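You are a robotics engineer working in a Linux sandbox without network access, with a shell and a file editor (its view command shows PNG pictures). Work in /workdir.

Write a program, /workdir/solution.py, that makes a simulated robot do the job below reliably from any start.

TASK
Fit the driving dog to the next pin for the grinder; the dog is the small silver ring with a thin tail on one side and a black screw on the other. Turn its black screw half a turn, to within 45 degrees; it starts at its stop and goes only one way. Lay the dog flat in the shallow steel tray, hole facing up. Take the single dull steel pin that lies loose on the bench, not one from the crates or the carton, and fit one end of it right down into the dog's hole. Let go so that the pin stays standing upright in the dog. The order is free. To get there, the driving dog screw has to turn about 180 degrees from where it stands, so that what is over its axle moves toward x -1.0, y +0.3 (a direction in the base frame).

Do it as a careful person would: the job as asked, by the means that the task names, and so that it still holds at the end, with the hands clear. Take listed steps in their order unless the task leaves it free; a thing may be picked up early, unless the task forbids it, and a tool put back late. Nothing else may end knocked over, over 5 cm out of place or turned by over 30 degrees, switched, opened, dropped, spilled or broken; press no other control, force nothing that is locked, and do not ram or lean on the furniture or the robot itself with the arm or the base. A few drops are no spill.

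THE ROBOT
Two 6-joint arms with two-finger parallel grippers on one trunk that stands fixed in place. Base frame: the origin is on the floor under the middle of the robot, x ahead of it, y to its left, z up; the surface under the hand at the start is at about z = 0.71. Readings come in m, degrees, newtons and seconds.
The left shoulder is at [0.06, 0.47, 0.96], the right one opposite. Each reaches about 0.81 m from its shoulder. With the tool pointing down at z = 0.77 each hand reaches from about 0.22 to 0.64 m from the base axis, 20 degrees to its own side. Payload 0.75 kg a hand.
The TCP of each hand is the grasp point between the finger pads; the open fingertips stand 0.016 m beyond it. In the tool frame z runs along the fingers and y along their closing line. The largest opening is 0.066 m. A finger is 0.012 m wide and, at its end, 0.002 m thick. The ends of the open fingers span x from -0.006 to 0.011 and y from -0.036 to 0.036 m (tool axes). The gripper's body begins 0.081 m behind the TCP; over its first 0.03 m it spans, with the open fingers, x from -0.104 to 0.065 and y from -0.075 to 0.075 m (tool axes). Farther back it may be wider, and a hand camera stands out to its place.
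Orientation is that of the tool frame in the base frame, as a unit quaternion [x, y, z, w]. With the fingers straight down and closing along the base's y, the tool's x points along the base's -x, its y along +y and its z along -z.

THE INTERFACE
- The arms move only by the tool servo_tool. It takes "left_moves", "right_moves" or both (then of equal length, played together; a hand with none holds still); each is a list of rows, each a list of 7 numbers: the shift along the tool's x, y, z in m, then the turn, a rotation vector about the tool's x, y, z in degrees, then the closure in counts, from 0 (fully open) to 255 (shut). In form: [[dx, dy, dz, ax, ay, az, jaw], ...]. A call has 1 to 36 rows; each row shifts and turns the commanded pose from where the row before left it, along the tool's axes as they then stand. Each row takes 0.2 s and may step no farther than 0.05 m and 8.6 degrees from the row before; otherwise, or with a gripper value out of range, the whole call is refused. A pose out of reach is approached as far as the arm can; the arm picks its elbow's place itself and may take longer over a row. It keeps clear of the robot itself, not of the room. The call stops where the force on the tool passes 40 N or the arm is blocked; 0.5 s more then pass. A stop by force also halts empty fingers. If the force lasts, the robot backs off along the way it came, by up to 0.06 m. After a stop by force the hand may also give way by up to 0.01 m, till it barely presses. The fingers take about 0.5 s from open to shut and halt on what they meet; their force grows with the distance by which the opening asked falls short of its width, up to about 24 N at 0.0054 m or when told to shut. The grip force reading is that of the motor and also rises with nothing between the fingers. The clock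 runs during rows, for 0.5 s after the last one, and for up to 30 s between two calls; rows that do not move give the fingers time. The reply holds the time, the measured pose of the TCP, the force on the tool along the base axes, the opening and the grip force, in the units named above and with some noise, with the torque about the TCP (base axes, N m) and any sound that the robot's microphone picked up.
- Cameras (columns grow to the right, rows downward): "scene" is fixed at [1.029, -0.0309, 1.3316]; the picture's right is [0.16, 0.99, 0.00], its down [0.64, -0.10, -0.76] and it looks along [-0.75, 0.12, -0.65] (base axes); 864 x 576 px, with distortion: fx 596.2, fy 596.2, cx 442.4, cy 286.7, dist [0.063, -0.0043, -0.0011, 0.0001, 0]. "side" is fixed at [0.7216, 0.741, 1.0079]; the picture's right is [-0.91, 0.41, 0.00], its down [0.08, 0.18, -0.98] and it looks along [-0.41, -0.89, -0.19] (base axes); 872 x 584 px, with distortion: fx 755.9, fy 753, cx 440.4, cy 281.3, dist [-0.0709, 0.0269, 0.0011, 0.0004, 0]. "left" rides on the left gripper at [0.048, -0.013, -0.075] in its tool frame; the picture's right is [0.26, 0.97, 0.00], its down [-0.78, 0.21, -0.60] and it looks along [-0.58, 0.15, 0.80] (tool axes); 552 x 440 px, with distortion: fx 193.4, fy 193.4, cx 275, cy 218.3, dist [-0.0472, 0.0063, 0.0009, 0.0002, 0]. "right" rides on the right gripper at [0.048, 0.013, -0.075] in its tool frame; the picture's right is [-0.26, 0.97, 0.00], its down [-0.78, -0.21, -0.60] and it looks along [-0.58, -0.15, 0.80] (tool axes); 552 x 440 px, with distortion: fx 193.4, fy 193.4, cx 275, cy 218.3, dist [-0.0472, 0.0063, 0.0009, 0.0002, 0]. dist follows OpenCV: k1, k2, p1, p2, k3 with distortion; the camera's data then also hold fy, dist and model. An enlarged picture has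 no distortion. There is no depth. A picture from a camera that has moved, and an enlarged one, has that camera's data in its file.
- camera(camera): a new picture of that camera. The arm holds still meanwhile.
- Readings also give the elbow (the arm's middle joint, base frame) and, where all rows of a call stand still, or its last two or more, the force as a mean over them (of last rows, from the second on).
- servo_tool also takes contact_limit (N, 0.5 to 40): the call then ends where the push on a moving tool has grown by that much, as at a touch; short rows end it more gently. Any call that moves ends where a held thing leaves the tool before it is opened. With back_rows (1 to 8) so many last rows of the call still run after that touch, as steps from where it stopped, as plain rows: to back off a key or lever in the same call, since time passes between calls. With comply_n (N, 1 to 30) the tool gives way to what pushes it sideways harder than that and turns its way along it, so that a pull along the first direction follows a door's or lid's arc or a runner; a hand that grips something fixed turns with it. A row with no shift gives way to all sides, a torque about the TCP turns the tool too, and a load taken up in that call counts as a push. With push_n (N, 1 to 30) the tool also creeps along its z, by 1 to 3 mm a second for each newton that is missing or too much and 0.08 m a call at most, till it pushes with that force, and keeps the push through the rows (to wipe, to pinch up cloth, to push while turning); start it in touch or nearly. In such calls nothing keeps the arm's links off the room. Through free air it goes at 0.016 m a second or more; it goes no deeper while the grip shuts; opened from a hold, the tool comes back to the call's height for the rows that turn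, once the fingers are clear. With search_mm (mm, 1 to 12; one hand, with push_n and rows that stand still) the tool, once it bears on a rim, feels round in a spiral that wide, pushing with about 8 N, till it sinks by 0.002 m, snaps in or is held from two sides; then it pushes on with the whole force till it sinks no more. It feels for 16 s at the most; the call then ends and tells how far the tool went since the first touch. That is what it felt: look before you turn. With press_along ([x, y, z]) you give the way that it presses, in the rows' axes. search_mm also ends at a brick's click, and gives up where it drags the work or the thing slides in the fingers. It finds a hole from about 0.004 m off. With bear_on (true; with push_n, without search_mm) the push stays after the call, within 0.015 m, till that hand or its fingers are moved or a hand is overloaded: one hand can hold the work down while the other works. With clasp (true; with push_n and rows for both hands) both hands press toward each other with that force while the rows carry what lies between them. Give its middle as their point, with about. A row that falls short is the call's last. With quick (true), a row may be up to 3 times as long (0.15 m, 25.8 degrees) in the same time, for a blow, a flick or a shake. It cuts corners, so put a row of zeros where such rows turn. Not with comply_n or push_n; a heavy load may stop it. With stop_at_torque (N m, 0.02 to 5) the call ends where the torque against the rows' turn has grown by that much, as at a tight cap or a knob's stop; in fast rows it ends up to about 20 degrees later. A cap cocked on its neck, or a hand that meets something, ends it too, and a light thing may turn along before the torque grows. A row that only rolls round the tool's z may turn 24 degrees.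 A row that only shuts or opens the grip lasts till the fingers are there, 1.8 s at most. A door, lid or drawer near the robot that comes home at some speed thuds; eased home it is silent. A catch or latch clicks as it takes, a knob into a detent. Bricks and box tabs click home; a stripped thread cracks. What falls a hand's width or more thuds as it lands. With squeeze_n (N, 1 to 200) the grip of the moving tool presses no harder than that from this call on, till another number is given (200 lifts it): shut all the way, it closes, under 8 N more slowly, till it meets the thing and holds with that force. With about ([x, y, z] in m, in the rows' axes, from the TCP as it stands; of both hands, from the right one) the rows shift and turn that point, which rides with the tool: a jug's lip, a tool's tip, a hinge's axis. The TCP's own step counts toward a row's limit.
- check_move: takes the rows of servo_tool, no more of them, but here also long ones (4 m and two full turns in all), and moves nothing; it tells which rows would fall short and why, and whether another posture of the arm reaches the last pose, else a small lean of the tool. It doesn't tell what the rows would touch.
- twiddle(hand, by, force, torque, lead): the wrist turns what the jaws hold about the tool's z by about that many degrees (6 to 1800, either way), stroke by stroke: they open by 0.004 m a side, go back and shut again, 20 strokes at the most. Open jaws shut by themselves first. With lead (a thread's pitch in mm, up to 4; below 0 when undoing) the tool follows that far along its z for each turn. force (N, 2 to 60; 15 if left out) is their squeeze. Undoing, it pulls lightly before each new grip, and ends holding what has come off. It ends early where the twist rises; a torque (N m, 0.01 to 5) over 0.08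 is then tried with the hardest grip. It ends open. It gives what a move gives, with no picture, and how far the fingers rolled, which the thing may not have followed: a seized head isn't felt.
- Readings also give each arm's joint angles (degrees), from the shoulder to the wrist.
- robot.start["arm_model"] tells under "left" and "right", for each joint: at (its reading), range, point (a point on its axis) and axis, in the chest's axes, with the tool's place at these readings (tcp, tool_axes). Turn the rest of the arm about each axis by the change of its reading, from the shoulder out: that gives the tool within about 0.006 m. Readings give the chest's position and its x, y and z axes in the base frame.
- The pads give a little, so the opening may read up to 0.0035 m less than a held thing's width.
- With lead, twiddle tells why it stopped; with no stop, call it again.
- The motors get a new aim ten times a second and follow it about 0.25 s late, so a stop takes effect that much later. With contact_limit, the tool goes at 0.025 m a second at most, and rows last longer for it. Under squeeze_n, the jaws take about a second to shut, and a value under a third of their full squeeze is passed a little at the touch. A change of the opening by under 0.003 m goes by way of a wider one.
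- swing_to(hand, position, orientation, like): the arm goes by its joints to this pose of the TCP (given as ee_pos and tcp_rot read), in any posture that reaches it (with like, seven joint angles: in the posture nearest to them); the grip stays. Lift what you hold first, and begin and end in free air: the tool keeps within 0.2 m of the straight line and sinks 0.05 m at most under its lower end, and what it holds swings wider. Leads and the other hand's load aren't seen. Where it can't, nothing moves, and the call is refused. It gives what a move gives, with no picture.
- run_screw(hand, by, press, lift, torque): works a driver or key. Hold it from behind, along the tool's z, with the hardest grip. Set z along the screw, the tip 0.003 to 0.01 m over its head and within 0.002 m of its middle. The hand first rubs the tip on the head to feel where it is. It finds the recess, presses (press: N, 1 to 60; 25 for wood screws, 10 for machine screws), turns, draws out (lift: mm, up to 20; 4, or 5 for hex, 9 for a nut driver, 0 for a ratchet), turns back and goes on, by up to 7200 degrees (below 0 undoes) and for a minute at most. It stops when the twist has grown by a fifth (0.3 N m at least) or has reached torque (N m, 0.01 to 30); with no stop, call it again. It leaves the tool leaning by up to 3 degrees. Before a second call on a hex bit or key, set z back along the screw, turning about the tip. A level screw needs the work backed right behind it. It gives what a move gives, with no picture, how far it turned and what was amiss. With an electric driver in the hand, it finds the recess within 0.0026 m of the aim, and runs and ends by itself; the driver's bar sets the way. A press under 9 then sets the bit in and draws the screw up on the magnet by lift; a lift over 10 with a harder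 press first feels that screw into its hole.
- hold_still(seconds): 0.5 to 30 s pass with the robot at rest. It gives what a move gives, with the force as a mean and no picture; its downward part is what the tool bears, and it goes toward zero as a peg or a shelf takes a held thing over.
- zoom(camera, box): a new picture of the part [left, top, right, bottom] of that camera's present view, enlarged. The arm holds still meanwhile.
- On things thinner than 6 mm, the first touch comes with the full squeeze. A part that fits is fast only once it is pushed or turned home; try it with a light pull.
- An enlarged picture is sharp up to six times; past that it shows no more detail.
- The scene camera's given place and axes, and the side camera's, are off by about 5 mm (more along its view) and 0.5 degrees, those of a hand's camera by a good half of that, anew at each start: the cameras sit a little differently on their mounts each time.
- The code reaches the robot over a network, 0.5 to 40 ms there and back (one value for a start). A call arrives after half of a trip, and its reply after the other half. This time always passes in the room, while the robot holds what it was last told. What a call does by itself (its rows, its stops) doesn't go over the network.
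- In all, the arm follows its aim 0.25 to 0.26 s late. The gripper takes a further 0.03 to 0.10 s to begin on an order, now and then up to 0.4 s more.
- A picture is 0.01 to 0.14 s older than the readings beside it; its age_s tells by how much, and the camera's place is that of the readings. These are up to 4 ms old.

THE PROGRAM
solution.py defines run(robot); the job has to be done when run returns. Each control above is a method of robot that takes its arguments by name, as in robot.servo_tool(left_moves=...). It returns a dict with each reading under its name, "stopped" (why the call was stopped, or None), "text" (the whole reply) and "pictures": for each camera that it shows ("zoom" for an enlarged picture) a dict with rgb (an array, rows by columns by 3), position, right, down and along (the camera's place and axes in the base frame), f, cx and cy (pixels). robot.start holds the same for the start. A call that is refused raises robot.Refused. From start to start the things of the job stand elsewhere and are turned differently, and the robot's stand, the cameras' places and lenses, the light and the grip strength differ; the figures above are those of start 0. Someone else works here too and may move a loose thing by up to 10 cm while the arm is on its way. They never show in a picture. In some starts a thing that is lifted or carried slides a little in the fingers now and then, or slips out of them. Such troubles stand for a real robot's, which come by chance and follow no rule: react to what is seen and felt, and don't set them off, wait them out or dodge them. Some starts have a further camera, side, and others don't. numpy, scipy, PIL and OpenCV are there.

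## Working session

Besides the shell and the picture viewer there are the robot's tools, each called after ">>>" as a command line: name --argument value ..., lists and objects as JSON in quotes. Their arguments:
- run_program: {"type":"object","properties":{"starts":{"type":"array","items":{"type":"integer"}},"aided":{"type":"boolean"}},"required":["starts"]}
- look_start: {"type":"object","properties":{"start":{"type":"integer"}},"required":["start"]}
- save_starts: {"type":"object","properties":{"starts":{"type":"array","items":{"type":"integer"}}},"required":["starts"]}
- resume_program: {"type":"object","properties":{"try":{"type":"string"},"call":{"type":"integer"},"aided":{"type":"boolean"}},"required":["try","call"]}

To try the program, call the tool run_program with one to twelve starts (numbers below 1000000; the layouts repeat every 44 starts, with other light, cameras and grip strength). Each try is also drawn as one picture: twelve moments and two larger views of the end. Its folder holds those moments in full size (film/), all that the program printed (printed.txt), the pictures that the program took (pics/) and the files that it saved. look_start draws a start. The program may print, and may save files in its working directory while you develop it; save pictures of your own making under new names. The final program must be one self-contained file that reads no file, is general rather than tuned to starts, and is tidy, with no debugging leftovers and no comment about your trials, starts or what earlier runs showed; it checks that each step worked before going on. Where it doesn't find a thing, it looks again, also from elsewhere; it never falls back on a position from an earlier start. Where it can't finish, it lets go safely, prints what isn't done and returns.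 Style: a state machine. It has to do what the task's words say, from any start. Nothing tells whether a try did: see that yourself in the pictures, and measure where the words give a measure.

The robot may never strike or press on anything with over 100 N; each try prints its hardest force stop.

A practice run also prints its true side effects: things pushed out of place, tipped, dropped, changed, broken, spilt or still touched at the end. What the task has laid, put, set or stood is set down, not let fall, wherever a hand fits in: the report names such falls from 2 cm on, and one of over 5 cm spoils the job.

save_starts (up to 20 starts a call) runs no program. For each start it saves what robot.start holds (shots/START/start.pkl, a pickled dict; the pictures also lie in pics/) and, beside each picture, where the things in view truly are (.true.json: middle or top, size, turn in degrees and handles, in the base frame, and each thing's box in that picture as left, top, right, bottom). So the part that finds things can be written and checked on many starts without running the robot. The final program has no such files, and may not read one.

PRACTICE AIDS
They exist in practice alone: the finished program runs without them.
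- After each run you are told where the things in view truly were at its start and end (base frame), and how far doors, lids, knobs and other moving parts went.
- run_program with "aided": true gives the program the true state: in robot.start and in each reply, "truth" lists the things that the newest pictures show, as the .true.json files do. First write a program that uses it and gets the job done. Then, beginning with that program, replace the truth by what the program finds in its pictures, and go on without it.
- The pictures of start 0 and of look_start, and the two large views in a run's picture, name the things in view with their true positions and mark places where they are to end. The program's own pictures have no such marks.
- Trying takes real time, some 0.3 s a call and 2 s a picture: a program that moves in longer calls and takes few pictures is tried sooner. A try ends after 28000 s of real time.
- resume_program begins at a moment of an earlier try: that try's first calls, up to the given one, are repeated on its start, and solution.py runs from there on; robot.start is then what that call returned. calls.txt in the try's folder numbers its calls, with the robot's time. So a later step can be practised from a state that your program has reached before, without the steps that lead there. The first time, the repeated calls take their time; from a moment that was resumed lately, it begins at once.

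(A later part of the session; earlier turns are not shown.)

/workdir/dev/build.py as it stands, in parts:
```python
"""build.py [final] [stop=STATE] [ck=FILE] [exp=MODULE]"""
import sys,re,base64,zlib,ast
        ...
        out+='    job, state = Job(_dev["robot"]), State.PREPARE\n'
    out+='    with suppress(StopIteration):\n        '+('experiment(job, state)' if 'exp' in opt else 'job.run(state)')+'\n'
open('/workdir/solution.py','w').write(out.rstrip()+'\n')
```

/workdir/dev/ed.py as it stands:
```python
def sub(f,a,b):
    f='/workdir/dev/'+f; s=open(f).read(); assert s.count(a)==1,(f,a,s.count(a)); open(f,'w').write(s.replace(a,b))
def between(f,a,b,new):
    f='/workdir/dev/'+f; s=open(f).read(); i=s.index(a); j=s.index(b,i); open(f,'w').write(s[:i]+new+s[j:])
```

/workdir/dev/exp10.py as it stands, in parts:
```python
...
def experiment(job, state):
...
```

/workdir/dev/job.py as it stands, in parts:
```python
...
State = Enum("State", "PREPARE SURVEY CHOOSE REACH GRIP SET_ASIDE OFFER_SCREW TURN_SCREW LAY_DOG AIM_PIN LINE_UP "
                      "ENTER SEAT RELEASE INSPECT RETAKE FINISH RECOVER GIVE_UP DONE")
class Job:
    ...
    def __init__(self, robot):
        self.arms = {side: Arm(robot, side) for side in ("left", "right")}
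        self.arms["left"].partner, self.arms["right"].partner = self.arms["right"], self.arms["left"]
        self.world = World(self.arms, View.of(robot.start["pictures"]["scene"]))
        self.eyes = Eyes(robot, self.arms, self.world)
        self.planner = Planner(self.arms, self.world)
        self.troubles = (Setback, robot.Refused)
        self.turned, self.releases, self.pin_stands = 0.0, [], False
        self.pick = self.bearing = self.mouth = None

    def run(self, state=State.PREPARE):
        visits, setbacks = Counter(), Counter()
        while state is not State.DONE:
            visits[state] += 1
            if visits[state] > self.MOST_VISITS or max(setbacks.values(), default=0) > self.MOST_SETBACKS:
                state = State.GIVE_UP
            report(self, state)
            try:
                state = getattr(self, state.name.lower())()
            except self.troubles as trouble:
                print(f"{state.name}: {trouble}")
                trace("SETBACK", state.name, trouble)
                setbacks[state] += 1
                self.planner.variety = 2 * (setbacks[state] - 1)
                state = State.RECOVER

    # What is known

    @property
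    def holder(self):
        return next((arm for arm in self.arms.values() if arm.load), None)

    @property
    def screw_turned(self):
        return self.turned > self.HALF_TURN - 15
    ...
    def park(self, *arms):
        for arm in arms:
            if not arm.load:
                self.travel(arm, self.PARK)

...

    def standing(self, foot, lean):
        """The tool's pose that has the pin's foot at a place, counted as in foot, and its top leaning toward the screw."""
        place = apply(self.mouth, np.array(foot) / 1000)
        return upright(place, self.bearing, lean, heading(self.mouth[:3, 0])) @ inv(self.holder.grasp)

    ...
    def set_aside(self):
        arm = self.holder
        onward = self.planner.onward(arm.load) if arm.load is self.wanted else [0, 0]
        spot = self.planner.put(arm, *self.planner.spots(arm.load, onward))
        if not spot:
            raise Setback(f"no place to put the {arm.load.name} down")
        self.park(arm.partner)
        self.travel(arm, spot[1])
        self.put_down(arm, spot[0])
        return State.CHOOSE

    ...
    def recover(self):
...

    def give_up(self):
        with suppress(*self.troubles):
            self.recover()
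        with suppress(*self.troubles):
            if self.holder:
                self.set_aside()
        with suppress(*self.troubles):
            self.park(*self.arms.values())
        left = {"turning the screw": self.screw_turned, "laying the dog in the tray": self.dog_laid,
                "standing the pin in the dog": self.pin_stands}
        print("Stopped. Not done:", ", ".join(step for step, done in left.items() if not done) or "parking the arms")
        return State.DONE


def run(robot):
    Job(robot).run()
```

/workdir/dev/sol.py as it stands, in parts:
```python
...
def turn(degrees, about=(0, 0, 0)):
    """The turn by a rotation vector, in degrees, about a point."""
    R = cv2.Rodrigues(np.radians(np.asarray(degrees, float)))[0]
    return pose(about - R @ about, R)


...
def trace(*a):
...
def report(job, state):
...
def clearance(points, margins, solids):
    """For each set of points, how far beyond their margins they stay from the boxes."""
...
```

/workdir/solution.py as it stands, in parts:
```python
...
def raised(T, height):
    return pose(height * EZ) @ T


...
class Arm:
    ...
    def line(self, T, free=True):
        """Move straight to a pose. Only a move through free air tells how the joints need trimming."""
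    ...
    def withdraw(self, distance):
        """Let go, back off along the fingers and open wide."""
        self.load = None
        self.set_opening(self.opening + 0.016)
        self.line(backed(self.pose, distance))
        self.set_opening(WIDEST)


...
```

```bash
cd /workdir; cat dev/plan.py dev/devtools.py; cat ins.sh lg.sh
```

```text
from eyes import *
from itertools import product

# --------------------------------------------------------------------------- planning

Grips = namedtuple("Grips", "poses cost working")
Choice = namedtuple("Choice", "cost index joints")
Pick = namedtuple("Pick", "cost arm model grip working joints")
SPARE = 0.01
LIFT = 0.04
LEAN = 14


def grip(model, bearing, tilt, lean=0, along=0.0):
    """The tool's pose on a lying thing, in the thing's frame, with the fingertips just clear of the ground."""
    T = turn(bearing * EZ) @ pose(along * EX) @ turn(lean * EX) @ turn((180 - tilt) * EY) @ pose((-0.0025, 0, -0.009))
    return raised(T, 0.0012 - model.REST - apply(T, Fingers(model.WIDTH).skin())[:, 2].min())


def grip_table(model, working, other):
    """Working grips suit the job's next step; the others serve to shift a thing. Rows end in a cost."""
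    rows = working + other
    return Grips(np.array([grip(model, *row[:-1]) for row in rows]), np.array([row[-1] for row in rows]),
                 np.arange(len(rows)) < len(working))


GRIPS = {
    DOG: grip_table(DOG, [(b, t, abs(b) / 30 + abs(t - 40) / 20) for b, t in product(range(-30, 31, 15), (30, 40, 50))],
                    [(end + b, t, abs(b) / 30 + abs(t - 20) / 40)
                     for end, b, t in product((0, 180), range(-30, 31, 15), (-20, 0, 15, 30, 45))]),
    PIN: grip_table(PIN, [(end, t, s, a, (30 + t) / 8 + abs(s) / 6 + 50 * (a + 0.008)) for end, t, s, a in
                          product((0, 180), (-30, -22, -15), range(-16, 17, 8), (-0.008, 0.01, 0.025))],
                    [(end, t, s, a, abs(t) / 60 + (s / 8) ** 2 + 70 * abs(a)) for end, t, s, a in
                     product((0, 180), (-30, -15, 0, 15, 30, 45), range(-24, 25, 8), (-0.025, 0, 0.025))]),
}


def approach(T):
    """From the first look to the lift: the poses of a pick at T. A thing is put down by the same in reverse."""
    return np.stack([backed(T, 0.08), backed(T, 0.028), T, raised(T, LIFT)], -3)


def on_screw(roll, back=0.0):
    """The tool's pose on the screw's head, in the dog's frame."""
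    return pose((0.0405 + back, 0, 0)) @ turn(-90 * EY) @ turn((180 + roll) * EZ) @ pose((-0.0028, 0, 0))


def upright(foot, bearing, lean=0, toward=0):
    """The pin standing on its +x end, for a hand that comes along a bearing. Its top may lean toward a heading."""
    return flat(*foot, toward) @ turn(lean * EY) @ flat(0, 0, PIN.HALF, bearing + 180 - toward) @ turn(90 * EY)


def squared(grasp):
    """The pin's pose in the hand, with its +x end on the camera's side and its y across the fingers."""
    x = grasp[:3, 0] * np.sign(grasp[0, 0])
    z = unit(np.cross(EY, x))
    return pose(grasp[:3, 3], np.column_stack([x, np.cross(z, x), z]))


def cheapest(cost, joints):
    if cost.size and np.isfinite(cost.min()):
        index = np.unravel_index(cost.argmin(), cost.shape)
        return Choice(cost[index], index, joints[index])
    return None


def clearance(points, margins, solids):
    """For each set of points, how far beyond their margins they stay from the boxes."""
    planes = np.array([solid.planes for solid in solids], np.float32).swapaxes(0, 1)
    sets = points.reshape(-1, *points.shape[-2:]).astype(np.float32)
    least = np.empty(len(sets))
    for first in range(0, len(sets), 200):
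        part = sets[first:first + 200]
        distance = (planes[..., :3] @ part.reshape(-1, 3).T + planes[..., 3:]).max(axis=0).min(axis=0)
        least[first:first + 200] = (distance.reshape(part.shape[:2]) - margins).min(axis=1)
    return least.reshape(points.shape[:-2])


def nearness(room):
    return np.where(room > 0, 0.01 / (abs(room) + 0.005), np.inf)


class Planner:
    """Chooses among sampled grips, places and ways by reach and clearance. What can't be done costs infinitely."""

    BASE_PLATE = Solid.box((-0.3, STAND_FRONT), (-0.62, 0.62), (0.74, 0.84))
    SHIFT_COST = 8

    def __init__(self, arms, world):
        self.arms, self.world = list(arms.values()), world
        self.variety, self.dice = 0, np.random.default_rng(0)

    def obstacles(self, *without):
        return [self.BASE_PLATE] + self.world.bins + self.world.boxes(*without)

    def rate(self, arm, courses, opening, solids, headroom=-0.004, steady=14):
        """The cost of each run of poses, and the joints to begin it with. A wrist bent less than steady moves roughly."""
        joints = arm.chain.inverse(courses)
        room = arm.chain.room(joints).min(axis=-2)
        bend = abs(joints[..., 4]).min(axis=-2)
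        smooth = abs(np.diff(joints, axis=-3)).max(axis=(-3, -1), initial=0) < 60
        first = joints[..., 0, :, :]
        both = 10 / np.maximum(room, 1) + (steady / np.maximum(bend, 1)) ** 2 + abs(first - arm.joints).sum(axis=-1) / 300
        both += self.variety * self.dice.random(both.shape)
        both[(room < 1.5) | (bend < 5) | ~smooth] = np.inf
        cost = both.min(axis=-1)
        reached = np.isfinite(cost)
        points, margins = arm.body(courses[reached].astype(np.float32), opening)
        grounded = (points[..., 2] - margins).min(axis=(-2, -1)) < self.world.bench + headroom
        cost[reached] += np.where(grounded, np.inf, nearness(clearance(points, margins, solids).min(axis=-1)))
        return cost, np.where((both[..., 0] <= both[..., 1])[..., None], first[..., 0, :], first[..., 1, :])

    def picking(self, arm, model, tools):
        return self.rate(arm, approach(tools), model.WIDTH + SPARE, self.obstacles(model))

    def placing(self, arm, model, tools):
        return self.rate(arm, approach(tools)[..., ::-1, :, :], model.WIDTH + SPARE, self.obstacles(model))

    def inserting(self, arm, holes, grasps, screw=None):
        """Cost and joints for each hole, way and grasp of the pin; and the ways, as the hand's bearing and the lean's heading."""
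        lean, askew = (0, [0]) if screw is None else (LEAN, (-90, -45, -22, 0, 22, 45, 90))
        asides = np.array(list(product(range(-45, 46, 15), askew)))
        ways = asides + (heading(holes.mean(axis=0) - arm.chain.shoulder), screw or 0)
        pins = np.array([[upright(height * EZ, bearing, tilt, toward) for height, tilt in ((0.03, lean), (-0.006, lean), (-0.014, 0))]
                         for bearing, toward in ways])
        tools = np.array([pose(hole) for hole in holes])[:, None, None, None] @ (pins[:, None] @ np.linalg.inv(grasps)[:, None])
        courses = np.concatenate([tools, backed(tools[..., -1:, :, :], 0.05)], -3)
        cost, joints = self.rate(arm, courses, PIN.WIDTH + SPARE, self.obstacles(PIN, DOG), steady=40)
        return cost + (abs(asides[:, :1]) / 20 + (asides[:, 1:] / 22) ** 2), joints, ways

    def pin_grips(self, arm, holes, screw=None):
        """For each hole, what it costs to fit the pin with each of its working grips."""
        grasps = np.array([squared(inv(T)) for T in GRIPS[PIN].poses[GRIPS[PIN].working]])
        kinds, which = np.unique(grasps[:, 0].round(2), axis=0, return_index=True, return_inverse=True)[1:]
        return self.inserting(arm, holes, grasps[kinds], screw)[0].min(axis=1)[:, which.ravel()]

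    def berths(self):
        """Poses of the dog in the tray, with what the pin will then cost."""
        tray, grips = self.world.resting[TRAY], GRIPS[PIN]
        middles = corners(np.linspace(-0.07, 0.07, 9), np.linspace(-0.036, 0.036, 7), [TRAY.FLOOR + DOG.REST - TRAY.REST])
        onward = []
        for arm in self.arms:
            fetch = (self.picking(arm, PIN, self.world.resting[PIN] @ grips.poses)[0] + grips.cost)[grips.working]
            fetch = np.minimum(fetch, self.SHIFT_COST + 3 + grips.cost[grips.working])
            onward.append((self.pin_grips(arm, apply(tray, middles + DOG.REST * EZ)) + fetch).min(axis=1))
        local = np.array([[flat(*middle, yaw) for yaw in range(0, 360, 15)] for middle in middles])
        cost = nearness(TRAY.depth_inside(apply_each(local, DOG.core)).min(axis=-1) - 0.007)
        cost += (np.min(onward, axis=0) + nearness(TRAY.depth_inside(middles) - DOG.RING))[:, None]
        usable = np.isfinite(cost)
        return tray @ local[usable], cost[usable] - cost.min()

    def onward(self, model):
        """For each arm, the cost of each working grip together with the step that it is taken for."""
        grips = GRIPS[model]
        if model is PIN:
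            steps = [self.pin_grips(arm, self.world.hole[None], self.world.screw)[0] for arm in self.arms]
        else:
            poses, cost = self.berths()
            tools = poses[:, None] @ grips.poses[grips.working]
            steps = [(self.placing(arm, DOG, tools)[0] + cost[:, None]).min(axis=0, initial=np.inf) for arm in self.arms]
        return [step + grips.cost[grips.working] for step in steps]

    def spots(self, model, onward):
        """Free poses on the bench, with what it costs to go on from each."""
        grips = GRIPS[model]
        grid = corners(np.arange(0.24, 0.62, 0.035), np.arange(-0.35, 0.36, 0.035), [self.world.bench + model.REST])
        poses = np.array([flat(*place, yaw) for place in grid[self.world.beyond_known(grid) < 0.03]
                          for yaw in range(0, model.period, 20)])
        cores = apply_each(poses, model.core)
        cost = nearness(clearance(cores, 0.015, self.obstacles(model)))
        cost += 100 * np.maximum(self.world.beyond_known(apply_each(poses, 0.6 * model.core)).max(axis=-1), 0)
        poses, cost = poses[cost < 6], cost[cost < 6]
        tools = poses[:, None] @ grips.poses[grips.working]
        after = [(self.picking(arm, model, tools)[0] + steps).min(axis=1) for arm, steps in zip(self.arms, onward)]
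        nearer = [30 + 50 * np.linalg.norm(poses[:, :3, 3] - arm.chain.shoulder, axis=1) for arm in self.arms]
        return poses, cost + np.min(after + nearer, axis=0)

    def pick(self, model):
        """The best way to take a thing: for the next step if that is handy, else to shift it first."""
        grips, onward = GRIPS[model], self.onward(model)
        reaches = [self.picking(arm, model, self.world.resting[model] @ grips.poses) for arm in self.arms]
        picks = []
        for arm, (cost, joints), steps in zip(self.arms, reaches, onward):
            if best := cheapest(cost[grips.working] + steps, joints):
                picks.append(Pick(best.cost, arm, model, grips.poses[best.index], True, best.joints))
        if all(pick.cost > 2 * self.SHIFT_COST for pick in picks):
            poses, after = self.spots(model, onward)
            for arm, (cost, joints) in zip(self.arms, reaches):
                handy = np.argsort(cost + grips.cost)[:24]
                rest = self.placing(arm, model, poses[:, None] @ grips.poses[handy])[0] + after[:, None]
                if best := cheapest((cost + grips.cost)[handy] + rest.min(axis=0, initial=np.inf), joints[handy]):
                    picks.append(Pick(best.cost + self.SHIFT_COST, arm, model, grips.poses[handy][best.index], False,
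                                      best.joints))
        return min(picks, key=lambda pick: pick.cost, default=None)

    def put(self, arm, poses, cost):
        """The best of some poses to put a load down at, and the joints above it."""
        handling, joints = self.placing(arm, arm.load, poses @ inv(arm.grasp))
        best = cheapest(handling + cost, joints)
        return best and (poses[best.index], best.joints)

    def turning(self, arm, dogs, degrees):
        """Cost and joints of turning the screw for each pose of the dog and each first roll; and those rolls."""
        rolls = np.arange(-130, -49, 20)
        local = np.array([[on_screw(roll + 90, 0.06), on_screw(roll + 45, 0.02)]
                          + [on_screw(roll + s * degrees) for s in np.linspace(0, 1, 5)] for roll in rolls])
        cost, joints = self.rate(arm, dogs[:, None, None] @ local, 0.035, self.obstacles(), 0.003)
        return cost + abs(rolls + 90) / 60, joints, rolls

    def meeting(self, holder, degrees):
        """The holder's joints that offer the screw to the other hand, low over the bench."""
        toward = np.sign(holder.partner.chain.shoulder[1])
        places = corners(np.arange(0.3, 0.55, 0.06), np.arange(-0.21, 0.22, 0.07), (0.05, 0.07, 0.11))
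        attitudes = np.array([turn(toward * yaw * EZ) @ turn(-pitch * EY)
                              for yaw, pitch in product(range(50, 131, 20), (15, 25, 35))])
        dogs = np.vstack([raised(pose(place), self.world.bench) @ attitudes for place in places])
        cost, joints = self.rate(holder, dogs[:, None] @ inv(holder.grasp), DOG.WIDTH, self.obstacles())
        cost += nearness(clearance(apply_each(dogs, DOG.core), 0.012, self.obstacles()))
        cost += 30 * dogs[:, 2, 3] + 30 * np.maximum(self.world.beyond_known(dogs[:, :3, 3]) + 0.015, 0)
        beneath = dogs[:, None, :3, 3] * (1, 1, 0) + self.world.bench * EZ
        cost += 0.03 / np.maximum(clearance(beneath, 0, self.obstacles()), 0.015)
        held = np.isfinite(cost)
        cost[held] += self.turning(holder.partner, dogs[held], degrees)[0].min(axis=1)
        return cheapest(cost, joints)

    def viewpoint(self, arm, target, elevation):
        """Joints from which a hand's camera looks down on a point, from its own side."""
        rows = np.array(list(product(range(-30, 31, 15), (-8, 0, 8), (5, 18, 30), np.arange(0.22, 0.56, 0.04))))
        bearing = heading(target - arm.chain.shoulder)
        tools = np.array([backed(flat(*target, bearing + aside) @ turn((90 + elevation + steeper) * EY), distance)
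                          @ turn(squint * EY) @ pose(-arm.mount[:3, 3]) for aside, steeper, squint, distance in rows])
        keep_off = [Solid.box((-0.06, 0.06), (-0.06, 0.06), (0, 0.2)).moved(flat(*target, bearing)),
                    Solid.box((0, 1), (-0.02, 0.02), (-0.02, 0.02)).moved(
                        pose(target + 0.03 * EZ) @ swing(EX, self.world.scene[:3, 3] - target))]
        cost, joints = self.rate(arm, tools[:, None], WIDEST, self.obstacles() + arm.partner.boxes() + keep_off, 0.06)
        cost += 5 * sum(box.hides(target, (tools @ arm.mount)[:, :3, 3]) for box in arm.partner.boxes())
        return cheapest(cost + abs(rows) @ (0.02, 0.03, 0, 5), joints)

    def route(self, arm, goal):
        """Joint stations to a goal that keep clear of everything and lead the tool the straightest way."""
        solids = self.obstacles() + arm.partner.boxes()
        shares = (1 - np.cos(np.linspace(0, np.pi, int(abs(goal - arm.joints).max() / 6) + 8))) / 2
        plain = arm.joints + np.outer(shares, goal - arm.joints)
        swung = np.array([arm.chain.forward(q)[:3, 3] for q in plain])
        straight = swung[0] + np.outer(shares, swung[-1] - swung[0])
        arch = np.outer(np.sqrt(4 * shares * (1 - shares)), EZ)
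        ways = [straight + slack * (swung - straight) + height * arch
                for slack, height in product((0, 0.5, 1), (0, 0.025, 0.05, 0.09, 0.15, 0.25))]
        for way in sorted(ways, key=lambda way: np.linalg.norm(way - straight, axis=1).max()):
            stations = np.array([arm.chain.carry(place, q) for place, q in zip(way, plain)])
            checked = np.insert(stations, range(1, len(stations)), (stations[1:] + stations[:-1]) / 2, axis=0)
            points, margins = arm.body(np.array([arm.chain.forward(q) for q in checked]), arm.opening, laden=True)
            rooms = (clearance(points, margins, solids), (points[..., 2] - margins).min(axis=1) - self.world.bench,
                     arm.chain.room(checked) / 100)
            if all(room.min() > min(0.02, room[0], room[-1]) - 0.003 for room in rooms):
                return stations[1:]
        raise Setback(f"no clear way for the {arm.side} arm")
# development aids; stripped from the final program
import os as _os, pickle as _pickle
np.set_printoptions(precision=2, suppress=True, linewidth=200)
_out = None
_count = [0]


def trace(*a):
    global _out
    if _os.path.basename(_os.getcwd()) == "dev":
        return
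    if _out is None:
        _out = open("out.txt", "w", buffering=1)
    print(*a, file=_out)


def truth_poses(things):
    T = {}
    things = {t["name"] + ("" if "centre" in t else "_top"): t for t in things or []}
    if "driving dog" in things:
        t = things["driving dog"]
        T["dog"] = flat(*t["centre"], t["yaw"]) @ pose((0.0165, 0, 0))
    if "unground steel pin" in things:
        t = things["unground steel pin"]
        T["pin"] = flat(*t["centre"], t["yaw"])
    if "steel tray" in things:
        t = things["steel tray"]
        T["tray"] = flat(*t["centre"][:2], 0.735, t["yaw"])
    return T


def truth_text(things):
    return " ".join(f"{t['name'].split()[-1]}:{t.get('now', '')}" + (f"{t['centre']},y{t['yaw']},t{t['tilt']},{t['foot_top_z'][0]}" if "yaw" in t else "")
                    for t in things or [] if t["name"] in ("driving dog", "driving dog screw", "unground steel pin"))


def show(tag, view, model, guess, fit):
    _count[0] += 1
    _os.makedirs("v", exist_ok=True)
    name = f"v/{_count[0]:03d}_{tag.replace(' ', '_')}"
    trace(f"  [{_count[0]}] {tag} q={fit.quality:.2f} seen={fit.seen:.2f} off", offset(guess, fit.pose).round(1))
    im = (255 * (np.clip(view.image[..., ::-1], 0, 255) / 255.) ** 0.7).astype(np.uint8).copy()
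    for p in view.outline(model, fit.pose)[1]:
        cv2.circle(im, tuple(int(x) for x in np.round(p * 16)), 14, (0, 0, 255), -1, cv2.LINE_AA, 4)
    cv2.imwrite(name + ".jpg", im)
    _pickle.dump(dict(png=cv2.imencode(".png", view.image.astype(np.uint8))[1], frame=view.frame, focus=view.focus, centre=view.centre,
                      lens=view.lens, screens=[s.planes for s in view.screens], guess=guess, fit=tuple(fit),
                      truth=getattr(view, "truth", None)), open(name + ".pkl", "wb"))


_dev = dict(calls=0, robot=None, stop=None)


class _Counted:
    def __init__(self, robot):
        self._robot, self.start, self.Refused = robot, robot.start, robot.Refused

    def __getattr__(self, name):
        def call(**k):
            _dev["calls"] += 1
            return getattr(self._robot, name)(**k)
        return call


def _named():
    n = {k: v for k, v in globals().items() if isinstance(v, type) and v.__module__ == __name__ or k in ("DOG", "PIN", "TRAY", "Pick", "Fit", "Choice")}
    n.update(robot=_dev["robot"], Refused=_dev["robot"].Refused)
    return n


def _checkpoint(job, state):
    names = {id(v): k for k, v in _named().items()}
    class P(_pickle.Pickler):
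        def persistent_id(self, o):
            return names.get(id(o))
    _os.makedirs("ck", exist_ok=True)
    for v in job.eyes.wide.values():
        v.image, v.slopes = None, {}
    with open(f"ck/{_dev['calls']:04d}_{state.name}.pkl", "wb") as f:
        P(f).dump((job, state.name, _count[0], _dev["calls"]))


def _restore(data):
    import io
    names = _named()
    class U(_pickle.Unpickler):
        def persistent_load(self, k):
            return names[k]
    job, state, _count[0], _dev["calls"] = U(io.BytesIO(data)).load()
    return job, State[state]


def report(job, state):
    _checkpoint(job, state)
    if state.name == _dev["stop"]:
        raise StopIteration
    r = job.arms["left"].reply
    trace(f"== {state.name} c={_dev['calls']} t={r['time']:.0f}", {m.name: (1000 * T[:3, 3]).round().tolist() + [round(heading(T[:3, 0]))] for m, T in job.world.resting.items()},
          [a.opening for a in job.arms.values()], truth_text(r.get("truth")))
    if state.name in ("FINISH", "GIVE_UP"):
        trace("bias", [a.chain.bias for a in job.arms.values()], job.world.bench)


_sights = []


def record(world, camera, model, fit):
    arm = world.arms.get(camera)
    r = world.arms["left"].reply
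    _sights.append(dict(camera=camera, model=model.name, rel=inv(world.camera(camera)) @ fit.pose, q=fit.quality, seen=fit.seen, cov=fit.covariance,
                        joints=arm and arm.joints.copy(), mount=arm and arm.mount.copy(), load=arm and arm.load and arm.load.name,
                        truth=truth_poses(r.get("truth")).get(model.name), n=_count[0]))
    _pickle.dump(_sights, open("sights.pkl", "wb"))


_moves = []


def _move(arm, began, stations, ways, aims, free):
    _moves.append(dict(side=arm.side, began=began, goal=stations[-1], n=len(stations), way=ways[-1], aim=aims[-1], got=arm.joints.copy(), free=free,
                       load=arm.load and arm.load.name, trim=arm.trim.copy(), lead=arm.lead.copy(), slack=arm.aim_for(stations[-1]), call=_dev["calls"]))
    _pickle.dump(_moves, open("moves.pkl", "wb"))


def where(job):
    arm = job.holder
    rel = inv(job.mouth) @ arm.held
    t = truth_text(arm.reply.get("truth"))
    return "(%.1f %.1f %.1f|%.0f %.0f)" % (*1000 * apply(rel, PIN.HALF * EX), *np.degrees(-rel[:2, 0])), t[t.find("dog:"):][:32], t[-5:]
#!/bin/bash
# compact insertion log
for r in /workdir/runs/$1; do echo "#### $(basename $r)"; grep -E "SETBACK|hover|rub|stands" $r/out.txt | sed -E 's/ +rub [^(]*\(([^|]*)\|.*,?0\.7([0-9]+)$/(\1\/\2)/; s/ +hover \(([^|]*)\|.*,?0\.7([0-9]+)$/H(\1\/\2)/; s/ +/ /g' | tr '\n' ' ' ; echo; done
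#!/bin/bash
# compact log
sed -E "s/\{'[^}]*\}//; s/screw:[-0-9.]+ //; s/ +/ /g" runs/$1/out.txt | cut -c1-${2:-170}
```

```bash
cd /workdir; ./ins.sh "046_*" | cut -c1-520; cp -r dev dev_bak3
```

```text
#### 046_start12
H(-3.2 -0.6 4.5/3) (-2.5 -0.4 2.5/28) (-1.2 0.5 1.4/27) (-0.2 -0.4 0.9/27) (0.2 -0.7 0.0/26) (-1.4 0.7 -0.7/25) (-1.6 -1.2 -2.5/23) (2.4 1.0 -2.3/24) (-0.3 0.2 -3.3/22) (-1.2 -2.2 -4.4/21) (1.0 -1.7 -5.2/21) (-0.4 -1.3 -7.5/19) (-0.7 -1.7 -9.2/18) (0.3 -0.8 -9.8/17) (-0.3 -0.2 -10.8/17) (-0.8 -1.4 -13.4/14) (0.6 -0.7 -12.5/15) (0.2 0.1 -13.6/14) (0.5 0.1 -13.4/14) (0.8 1.5 -13.2/14)  stands [ 0.03 -0.31 0.44 0.07 0.02 -0. ] 
#### 046_start27
SETBACK GRIP the dog doesn't show where it was H(-2.9 0.2 4.6/3) (-2.7 -0.6 0.1/26) (-2.3 -1.8 -2.5/23) (-0.4 -0.2 -2.1/24) (0.7 -0.1 -2.0/24) (0.3 0.9 -2.2/24) (-1.3 -2.7 -4.4/21) (-0.5 -1.1 -6.7/2) (-0.4 -0.5 -8.0/18) (-0.4 -1.2 -10.3/17) (-1.7 -2.0 -12.4/15) (0.2 -1.3 -13.1/14) (0.4 -1.2 -13.3/14)  stands [-0.21 0.39 0.96 0.14 -0.01 0. ] 
#### 046_start29
SETBACK TURN_SCREW the free hand can't reach the screw H(-3.1 0.1 3.7/29) (-4.1 0.2 1.6/27) (-2.2 0.1 0.5/26) (-2.8 -0.1 -0.9/25) (-2.0 -0.3 -2.7/23) (-0.2 1.4 -2.1/24) (-2.5 -1.9 -3.2/22) (0.1 -0.5 -4.9/21) (-1.8 -0.9 -6.6/19) (-1.4 -0.5 -7.5/19) (-0.5 -1.6 -9.9/17) (0.3 -2.0 -12.1/15) (-0.2 -2.0 -13.3/14) (0.1 -1.5 -13.4/14)  stands [-0.31 -0.11 0.6 0.06 -0.33 -0. ] 
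#### 046_start30
H(-2.5 0.4 1.2/26) (-1.1 -1.1 1.1/27) (-1.1 2.2 2.8/28) (0.9 0.4 2.4/28) (-0.2 0.6 3.0/28) (-1.6 1.0 1.3/27) (-1.7 -1.2 -2.6/23) (1.0 -1.9 -5.1/2) (0.9 0.6 -5.6/2) (-1.4 -2.1 -7.8/18) (-1.6 -1.0 -8.8/18) (-1.2 -2.3 -11.1/16) (-1.5 -0.5 -12.8/14) (-0.1 0.2 -12.9/14)  stands [0.51 0.4 0.81 0.12 0.41 0. ] 
#### 046_start31
H(-3.1 -0.2 4.6/3) (-3.7 -0.5 1.1/26) (-2.9 -0.1 0.2/25) (-0.9 -0.9 -1.2/24) (0.7 0.7 -1.5/24) (-0.3 1.8 -1.6/24) (-0.9 -0.7 -2.4/23) (1.5 1.1 -1.5/24) (-0.5 2.2 -2.9/23) (-1.4 -0.8 -3.8/21) (0.7 -0.5 -6.7/19) (0.9 -0.6 -7.4/19) (0.4 -0.5 -9.3/17) (1.2 -0.1 -10.2/16) (0.7 -0.5 -13.2/14) (1.4 0.1 -13.4/14)  stands [-0.28 0.09 0.1 -0.03 -0.16 0. ] 
#### 046_start32
H(-2.5 0.4 4.8/3) (-2.2 0.4 0.9/25) (-2.6 0.3 0.9/25) (-2.5 0.8 -3.1/22) (-0.6 -0.5 -3.7/21) (-1.1 0.2 -5.5/2) (-0.7 -0.2 -7.0/19) (-0.9 0.2 -8.9/17) (-1.1 0.4 -11.3/15) (-0.1 0.0 -12.2/14) (0.6 0.0 -12.3/14)  stands [-0.02 -0.08 0.12 0.14 -0.09 -0. ] 
#### 046_start33
SETBACK GRIP the dog doesn't show where it was H(-4.6 0.2 4.1/3) (-3.4 -0.3 -0.2/26) (-3.3 0.1 -0.5/26) (-1.8 0.4 -1.7/25) (0.6 -0.7 -2.6/24) (-1.7 -0.6 -4.4/22) (-0.2 -0.7 -4.8/22) (-0.7 -1.9 -8.0/19) (-0.4 -1.6 -9.7/18) (-1.3 -2.0 -11.2/17) (-0.1 -1.1 -13.7/15) (0.3 -1.3 -14.5/14) (0.0 -0.2 -14.4/14) (-0.2 -0.6 -14.3/14)  stands [ 0.25 0.22 0.53 0.12 -0.08 -0. ] 
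#### 046_start34
SETBACK LAY_DOG the right arm was stopped: stopped in row 12 (right hand): the held thing left the tool; the commanded pose is now the measured one H(-2.3 0.3 4.8/3) (-2.5 -0.1 1.4/27) (-2.4 0.4 1.3/27) (-2.3 -0.5 0.3/25) (-0.6 -0.4 -1.7/24) (-0.4 0.5 -1.7/24) (-0.7 -0.4 -1.1/24) (1.8 0.8 0.9/26) (-1.9 2.0 -3.6/22) (-1.1 0.7 -6.4/19) (0.1 0.0 -6.7/19) (-3.4 -0.5 -10.6/16) (-2.5 -0.4 -12.9/14) (-1.3 1.5 -13.4/14) (-1.1 1.8 -13.4/14)  stands [-0.16 -0.17 0.28 0.12 -0.07 -0. ] 
#### 046_start35
SETBACK GRIP the dog doesn't show where it was H(-2.8 -0.4 3.8/29) (-2.9 -0.4 0.8/26) (-1.5 -1.0 -0.5/25) (-3.8 -0.9 -4.6/21) (-0.9 -0.4 -6.9/19) (-0.9 -0.5 -8.0/18) (-1.4 -0.2 -10.1/16) (-1.0 0.8 -11.9/15) (-1.0 1.2 -12.7/14) (0.1 0.8 -12.6/14)  stands [-0.56 0.12 0.76 -0.18 -0.28 0. ] 
#### 046_start36
H(-2.1 0.5 3.8/3) (-2.2 -1.0 -0.3/26) (-1.6 -0.8 -2.0/25) (-0.7 -0.8 -2.5/24) (1.3 -0.1 -2.3/24) (0.1 0.8 -2.2/24) (-0.7 -1.2 -3.8/23) (0.8 -1.0 -6.3/2) (-0.2 -0.9 -8.2/19) (0.1 -0.5 -9.0/18) (-0.7 -1.4 -12.7/15) (0.6 -0.3 -14.0/14) (0.5 -0.4 -14.0/14)  stands [-0.07 -0.25 0.75 0.36 0.22 0. ] 
#### 046_start37
H(-3.6 0.7 3.7/3) (-4.2 -0.1 -4.1/22) (-2.8 -0.7 -5.7/2) (-1.8 -0.1 -6.6/19) (-0.8 0.2 -8.2/18) (-0.4 0.2 -9.2/18) (-0.6 -0.0 -11.4/16) (-1.0 -0.3 -13.3/14) (-0.3 -0.2 -13.4/14) (0.1 0.5 -13.5/14)  stands [ 0.1 -0.32 0.59 -0.15 0.28 -0. ] 
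#### 046_start38
SETBACK GRIP the dog doesn't show where it was H(-1.8 0.6 5.0/3) (-2.6 -0.4 1.9/27) (-0.8 -0.6 1.1/26) (-0.6 -1.0 0.3/25) (-0.3 -0.9 -0.7/24) (-0.0 1.1 -0.6/24) (0.4 -2.0 -0.7/24) (0.4 -1.1 -0.6/24) (0.7 1.0 -1.0/24) (-0.4 -3.6 -3.4/22) (0.2 -1.2 -5.2/2) (1.3 -1.2 -7.0/18) (1.7 -1.2 -8.8/17) (1.4 -1.3 -11.5/14) (1.4 -0.6 -12.0/14) (1.4 -0.3 -12.3/14)  stands [-0.06 0.38 0.97 -0.11 -0.02 0. ] 
```

```bash
cd /workdir/dev; cat ed.py; cat > head.txt <<'EOF'
"""Fit the driving dog to the loose pin.

One hand takes the dog by its ring and holds it out low over the bench, and the other gives the screw half a turn.
The dog is laid in the tray. Then the pin is taken, stood up, rubbed down into the hole and let go.

The things are found by matching their edges in the pictures, and each sighting also corrects the arms' readings.
Grips, places and ways are chosen by reach and clearance. Job, at the end of the file, is the state machine:

    PREPARE > SURVEY > CHOOSE, which goes by what is done and what is held:
        REACH > GRIP                  take the thing that is wanted next
        SET_ASIDE                     put it where a hand can get a better grip
        OFFER_SCREW > TURN_SCREW
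        LAY_DOG
        AIM_PIN > LINE_UP > ENTER > SEAT > RELEASE > INSPECT (> RETAKE > SEAT) > FINISH

A step that fails its check leads to RECOVER and from there back to SURVEY; too many failures lead to GIVE_UP.
Units are metres and degrees unless told otherwise, and poses are 4 x 4 matrices.
"""
EOF
python3 - <<'EOF'
from ed import *
sub('job.py','''        self.troubles = (Setback, robot.Refused)
''','''        self.troubles = (Setback, robot.Refused, LookupError, ValueError)
        self.state = State.PREPARE
''')
between('job.py','    def run(self, state=State.PREPARE):','    # What is known','''    def run(self):
        visits, setbacks = Counter(), Counter()
        while (state := self.state) is not State.DONE:
            visits[state] += 1
            if visits[state] > self.MOST_VISITS or max(setbacks.values(), default=0) > self.MOST_SETBACKS:
                state = State.GIVE_UP
            report(self, state)
            try:
                self.state = getattr(self, state.name.lower())()
            except self.troubles as trouble:
                print(f"{state.name}: {trouble}")
                trace("SETBACK", state.name, trouble, _blame(trouble))
                setbacks[state] += 1
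                self.planner.variety = 2 * (setbacks[state] - 1)
                self.state = State.RECOVER

''')
EOF
sed -n 15,50p job.py
```

```text
def sub(f,a,b):
    f='/workdir/dev/'+f; s=open(f).read(); assert s.count(a)==1,(f,a,s.count(a)); open(f,'w').write(s.replace(a,b))
def between(f,a,b,new):
    f='/workdir/dev/'+f; s=open(f).read(); i=s.index(a); j=s.index(b,i); open(f,'w').write(s[:i]+new+s[j:])
    HALF_TURN = 180
    PARK = np.array([10., 5, 85, 0, 85, 0])
    MOST_SETBACKS, MOST_VISITS = 7, 50

    def __init__(self, robot):
        self.arms = {side: Arm(robot, side) for side in ("left", "right")}
        self.arms["left"].partner, self.arms["right"].partner = self.arms["right"], self.arms["left"]
        self.world = World(self.arms, View.of(robot.start["pictures"]["scene"]))
        self.eyes = Eyes(robot, self.arms, self.world)
        self.planner = Planner(self.arms, self.world)
        self.troubles = (Setback, robot.Refused, LookupError, ValueError)
        self.state = State.PREPARE
        self.turned, self.releases, self.pin_stands = 0.0, [], False
        self.pick = self.bearing = self.mouth = None

    def run(self):
        visits, setbacks = Counter(), Counter()
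        while (state := self.state) is not State.DONE:
            visits[state] += 1
            if visits[state] > self.MOST_VISITS or max(setbacks.values(), default=0) > self.MOST_SETBACKS:
                state = State.GIVE_UP
            report(self, state)
            try:
                self.state = getattr(self, state.name.lower())()
            except self.troubles as trouble:
                print(f"{state.name}: {trouble}")
                trace("SETBACK", state.name, trouble, _blame(trouble))
                setbacks[state] += 1
                self.planner.variety = 2 * (setbacks[state] - 1)
                self.state = State.RECOVER

    # What is known

    @property
    def holder(self):
        return next((arm for arm in self.arms.values() if arm.load), None)
```

```bash
cd /workdir/dev; python3 - <<'EOF'
from ed import *
sub('job.py','''if arm.load is self.wanted else [0, 0]''','''if arm.load is self.wanted and not self.missing else [0, 0]''')
sub('job.py','''    def standing(self, foot, lean):''','''    def lower(self):
        """Sink straight down till the load rests on whatever is beneath it, and let go there."""
        arm = self.holder
        start = arm.pose
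        for depth in np.arange(0.004, start[2, 3] - self.world.bench + 0.01, 0.004):
            arm.line(raised(start, -depth), free=False)
            if (arm.pose - start)[2, 3] > 0.004 - depth:
                break
        arm.withdraw(0.05)

    def standing(self, foot, lean):''')
between('job.py','    def give_up(self):','        left = {','''    def give_up(self):
        for let_go in (self.set_aside, self.set_aside, self.lower):
            with suppress(*self.troubles):
                self.recover()
            with suppress(*self.troubles):
                if self.holder:
                    let_go()
        for arm in self.arms.values():
            with suppress(*self.troubles):
                if arm.jaw:
                    arm.withdraw(0.04)
                self.park(arm)
''')
sub('build.py',"'experiment(job, state)' if 'exp' in opt else 'job.run(state)'","'experiment(job, state)' if 'exp' in opt else 'job.state = state; job.run()'")
open('devtools.py','a').write('''

def _blame(trouble):
    import traceback
    return "BUG " + traceback.format_exc() if isinstance(trouble, (LookupError, ValueError)) else ""
''')
EOF
python3 build.py final; cd ..; wc solution.py; awk 'length>120{print NR": "length}' solution.py | tr '\n' ' '; python3 -m pyflakes solution.py 2>&1 | head; python3 -m pycodestyle --max-line-length=120 solution.py 2>&1 | head -3; grep -n "trace\|show(\|record\|dev\|open(" solution.py
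```

```text
 1690  9930 82788 solution.py
121: 122 143: 123 322: 123 347: 134 462: 125 484: 121 567: 128 640: 125 681: 133 682: 128 713: 121 715: 121 961: 124 989: 123 997: 131 1112: 122 1118: 122 1135: 130 1139: 134 1141: 128 1155: 122 1175: 121 1426: 123 1538: 127 1590: 123 1610: 128 
python3.13: No module named pyflakes
python3.13: No module named pycodestyle
```

```bash
cd /workdir/dev; for m in geo kin shapes vision arm eyes plan job; do awk -v m=$m 'length>120 && $0 !~ /^ *trace/ {print m":"NR": "$0}' $m.py; done
```

```text
kin:8:     """One arm: waist, shoulder, elbow and a three-axis wrist. The bias is what the joints truly add to their readings."""
kin:30:         for value, axis, link in zip(np.radians(q), (EZ, EY, EY, EX, EY, EX), (0, self.upper, self.fore, 0, 0, self.hand)):
shapes:123:         return np.vstack([self.rims] + [flanks(EX, s * a, s * b, self.REST, n, eye) for a, b, n in parts for s in (-1, 1)])
shapes:148:     solids = [wall.grown(-0.0008) for wall in boxes] + [Solid.box((-LONG, LONG), (-WIDE, WIDE), (-REST, FLOOR - REST)).grown(-0.0008)]
vision:77:             maps.append(cv2.GaussianBlur(cv2.dilate(ridge, cv2.getStructuringElement(cv2.MORPH_CROSS, (3, 3))), (0, 0), 0.9))
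vision:99:         gx, gy = (sum(cv2.remap(g, (line + k * aside).astype(np.float32), None, cv2.INTER_CUBIC) for k in (-1, 0, 1)) / 3
vision:182:         fits = [refine(view, model, T, prior, spread, widths) for T, prior in zip(starts, priors) for widths in (BROAD, NARROW)]
arm:18:                       corners([0.065], (-0.028, 0.028), (-0.068, -0.1)), corners((-0.07, -0.106), (-0.027, 0.027), [-0.082]),
arm:59:         hand = [Solid.box((-0.02, 0.02), (-half, half), (-0.07, 0.016)), Solid.box((-0.03, 0.065), (-0.078, 0.078), (-0.11, -0.068)),
arm:60:                 Solid.box((-0.125, 0), (-0.027, 0.027), (-0.14, -0.08)), Solid.box((-0.05, 0.05), (-0.05, 0.05), (-0.25, -0.1))]
arm:92:         """The aim that slides the joints the given ways to these angles, or just holds them there, pressing down (N)."""
arm:94:         elbow, hand, tip = (-np.cross(axes, p - places)[:, 2] for p in (places[2], apply(T, (-0.01, 0, -0.1)), T[:3, 3]))
eyes:180:         spread = [millimetres] * 3 + [0.01 if model is PIN else degrees, degrees, 3 if model not in self.loads else degrees]
eyes:210:         """The standing pin's pose against the dog, by all cameras that show both. One end is known within a doubt (mm)."""
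eyes:218:             screens = self.screens(PIN, DOG) + [box for arm in self.arms.values() if arm.side != camera for box in arm.boxes()[1:]]
plan:97:         """The cost of each run of poses, and the joints to begin it with. A wrist bent less than steady moves roughly."""
plan:103:         both = 10 / np.maximum(room, 1) + (steady / np.maximum(bend, 1)) ** 2 + abs(first - arm.joints).sum(axis=-1) / 300
plan:120:         """Cost and joints for each hole, way and grasp of the pin; and the ways, as the hand's bearing and the lean's heading."""
plan:124:         pins = np.array([[upright(height * EZ, bearing, tilt, toward) for height, tilt in ((0.03, lean), (-0.006, lean), (-0.014, 0))]
plan:126:         tools = np.array([pose(hole) for hole in holes])[:, None, None, None] @ (pins[:, None] @ np.linalg.inv(grasps)[:, None])
plan:140:         middles = corners(np.linspace(-0.07, 0.07, 9), np.linspace(-0.036, 0.036, 7), [TRAY.FLOOR + DOG.REST - TRAY.REST])
plan:160:             steps = [(self.placing(arm, DOG, tools)[0] + cost[:, None]).min(axis=0, initial=np.inf) for arm in self.arms]
job:161:         """The tool's pose that has the pin's foot at a place, counted as in foot, and its top leaning toward the screw."""
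job:277:         for scatter, stance, opening in (((18, 3), on_screw(roll + 90, 0.02), WIDEST), ((3, 1.5), on_screw(roll, 0.02), 0.035),
job:331:         if np.linalg.norm(self.world.hole - hole) > 0.015 or abs(wrap(self.world.screw - screw)) > 15 or not self.dog_laid:
job:352:         for ahead, aside in ((-2.5, 0), (-1.5, 0), (-0.5, 0), (0.5, 0), (-0.5, 1), (-0.5, -1), (1.5, 0), (-0.5, 2), (-0.5, -2)):
```

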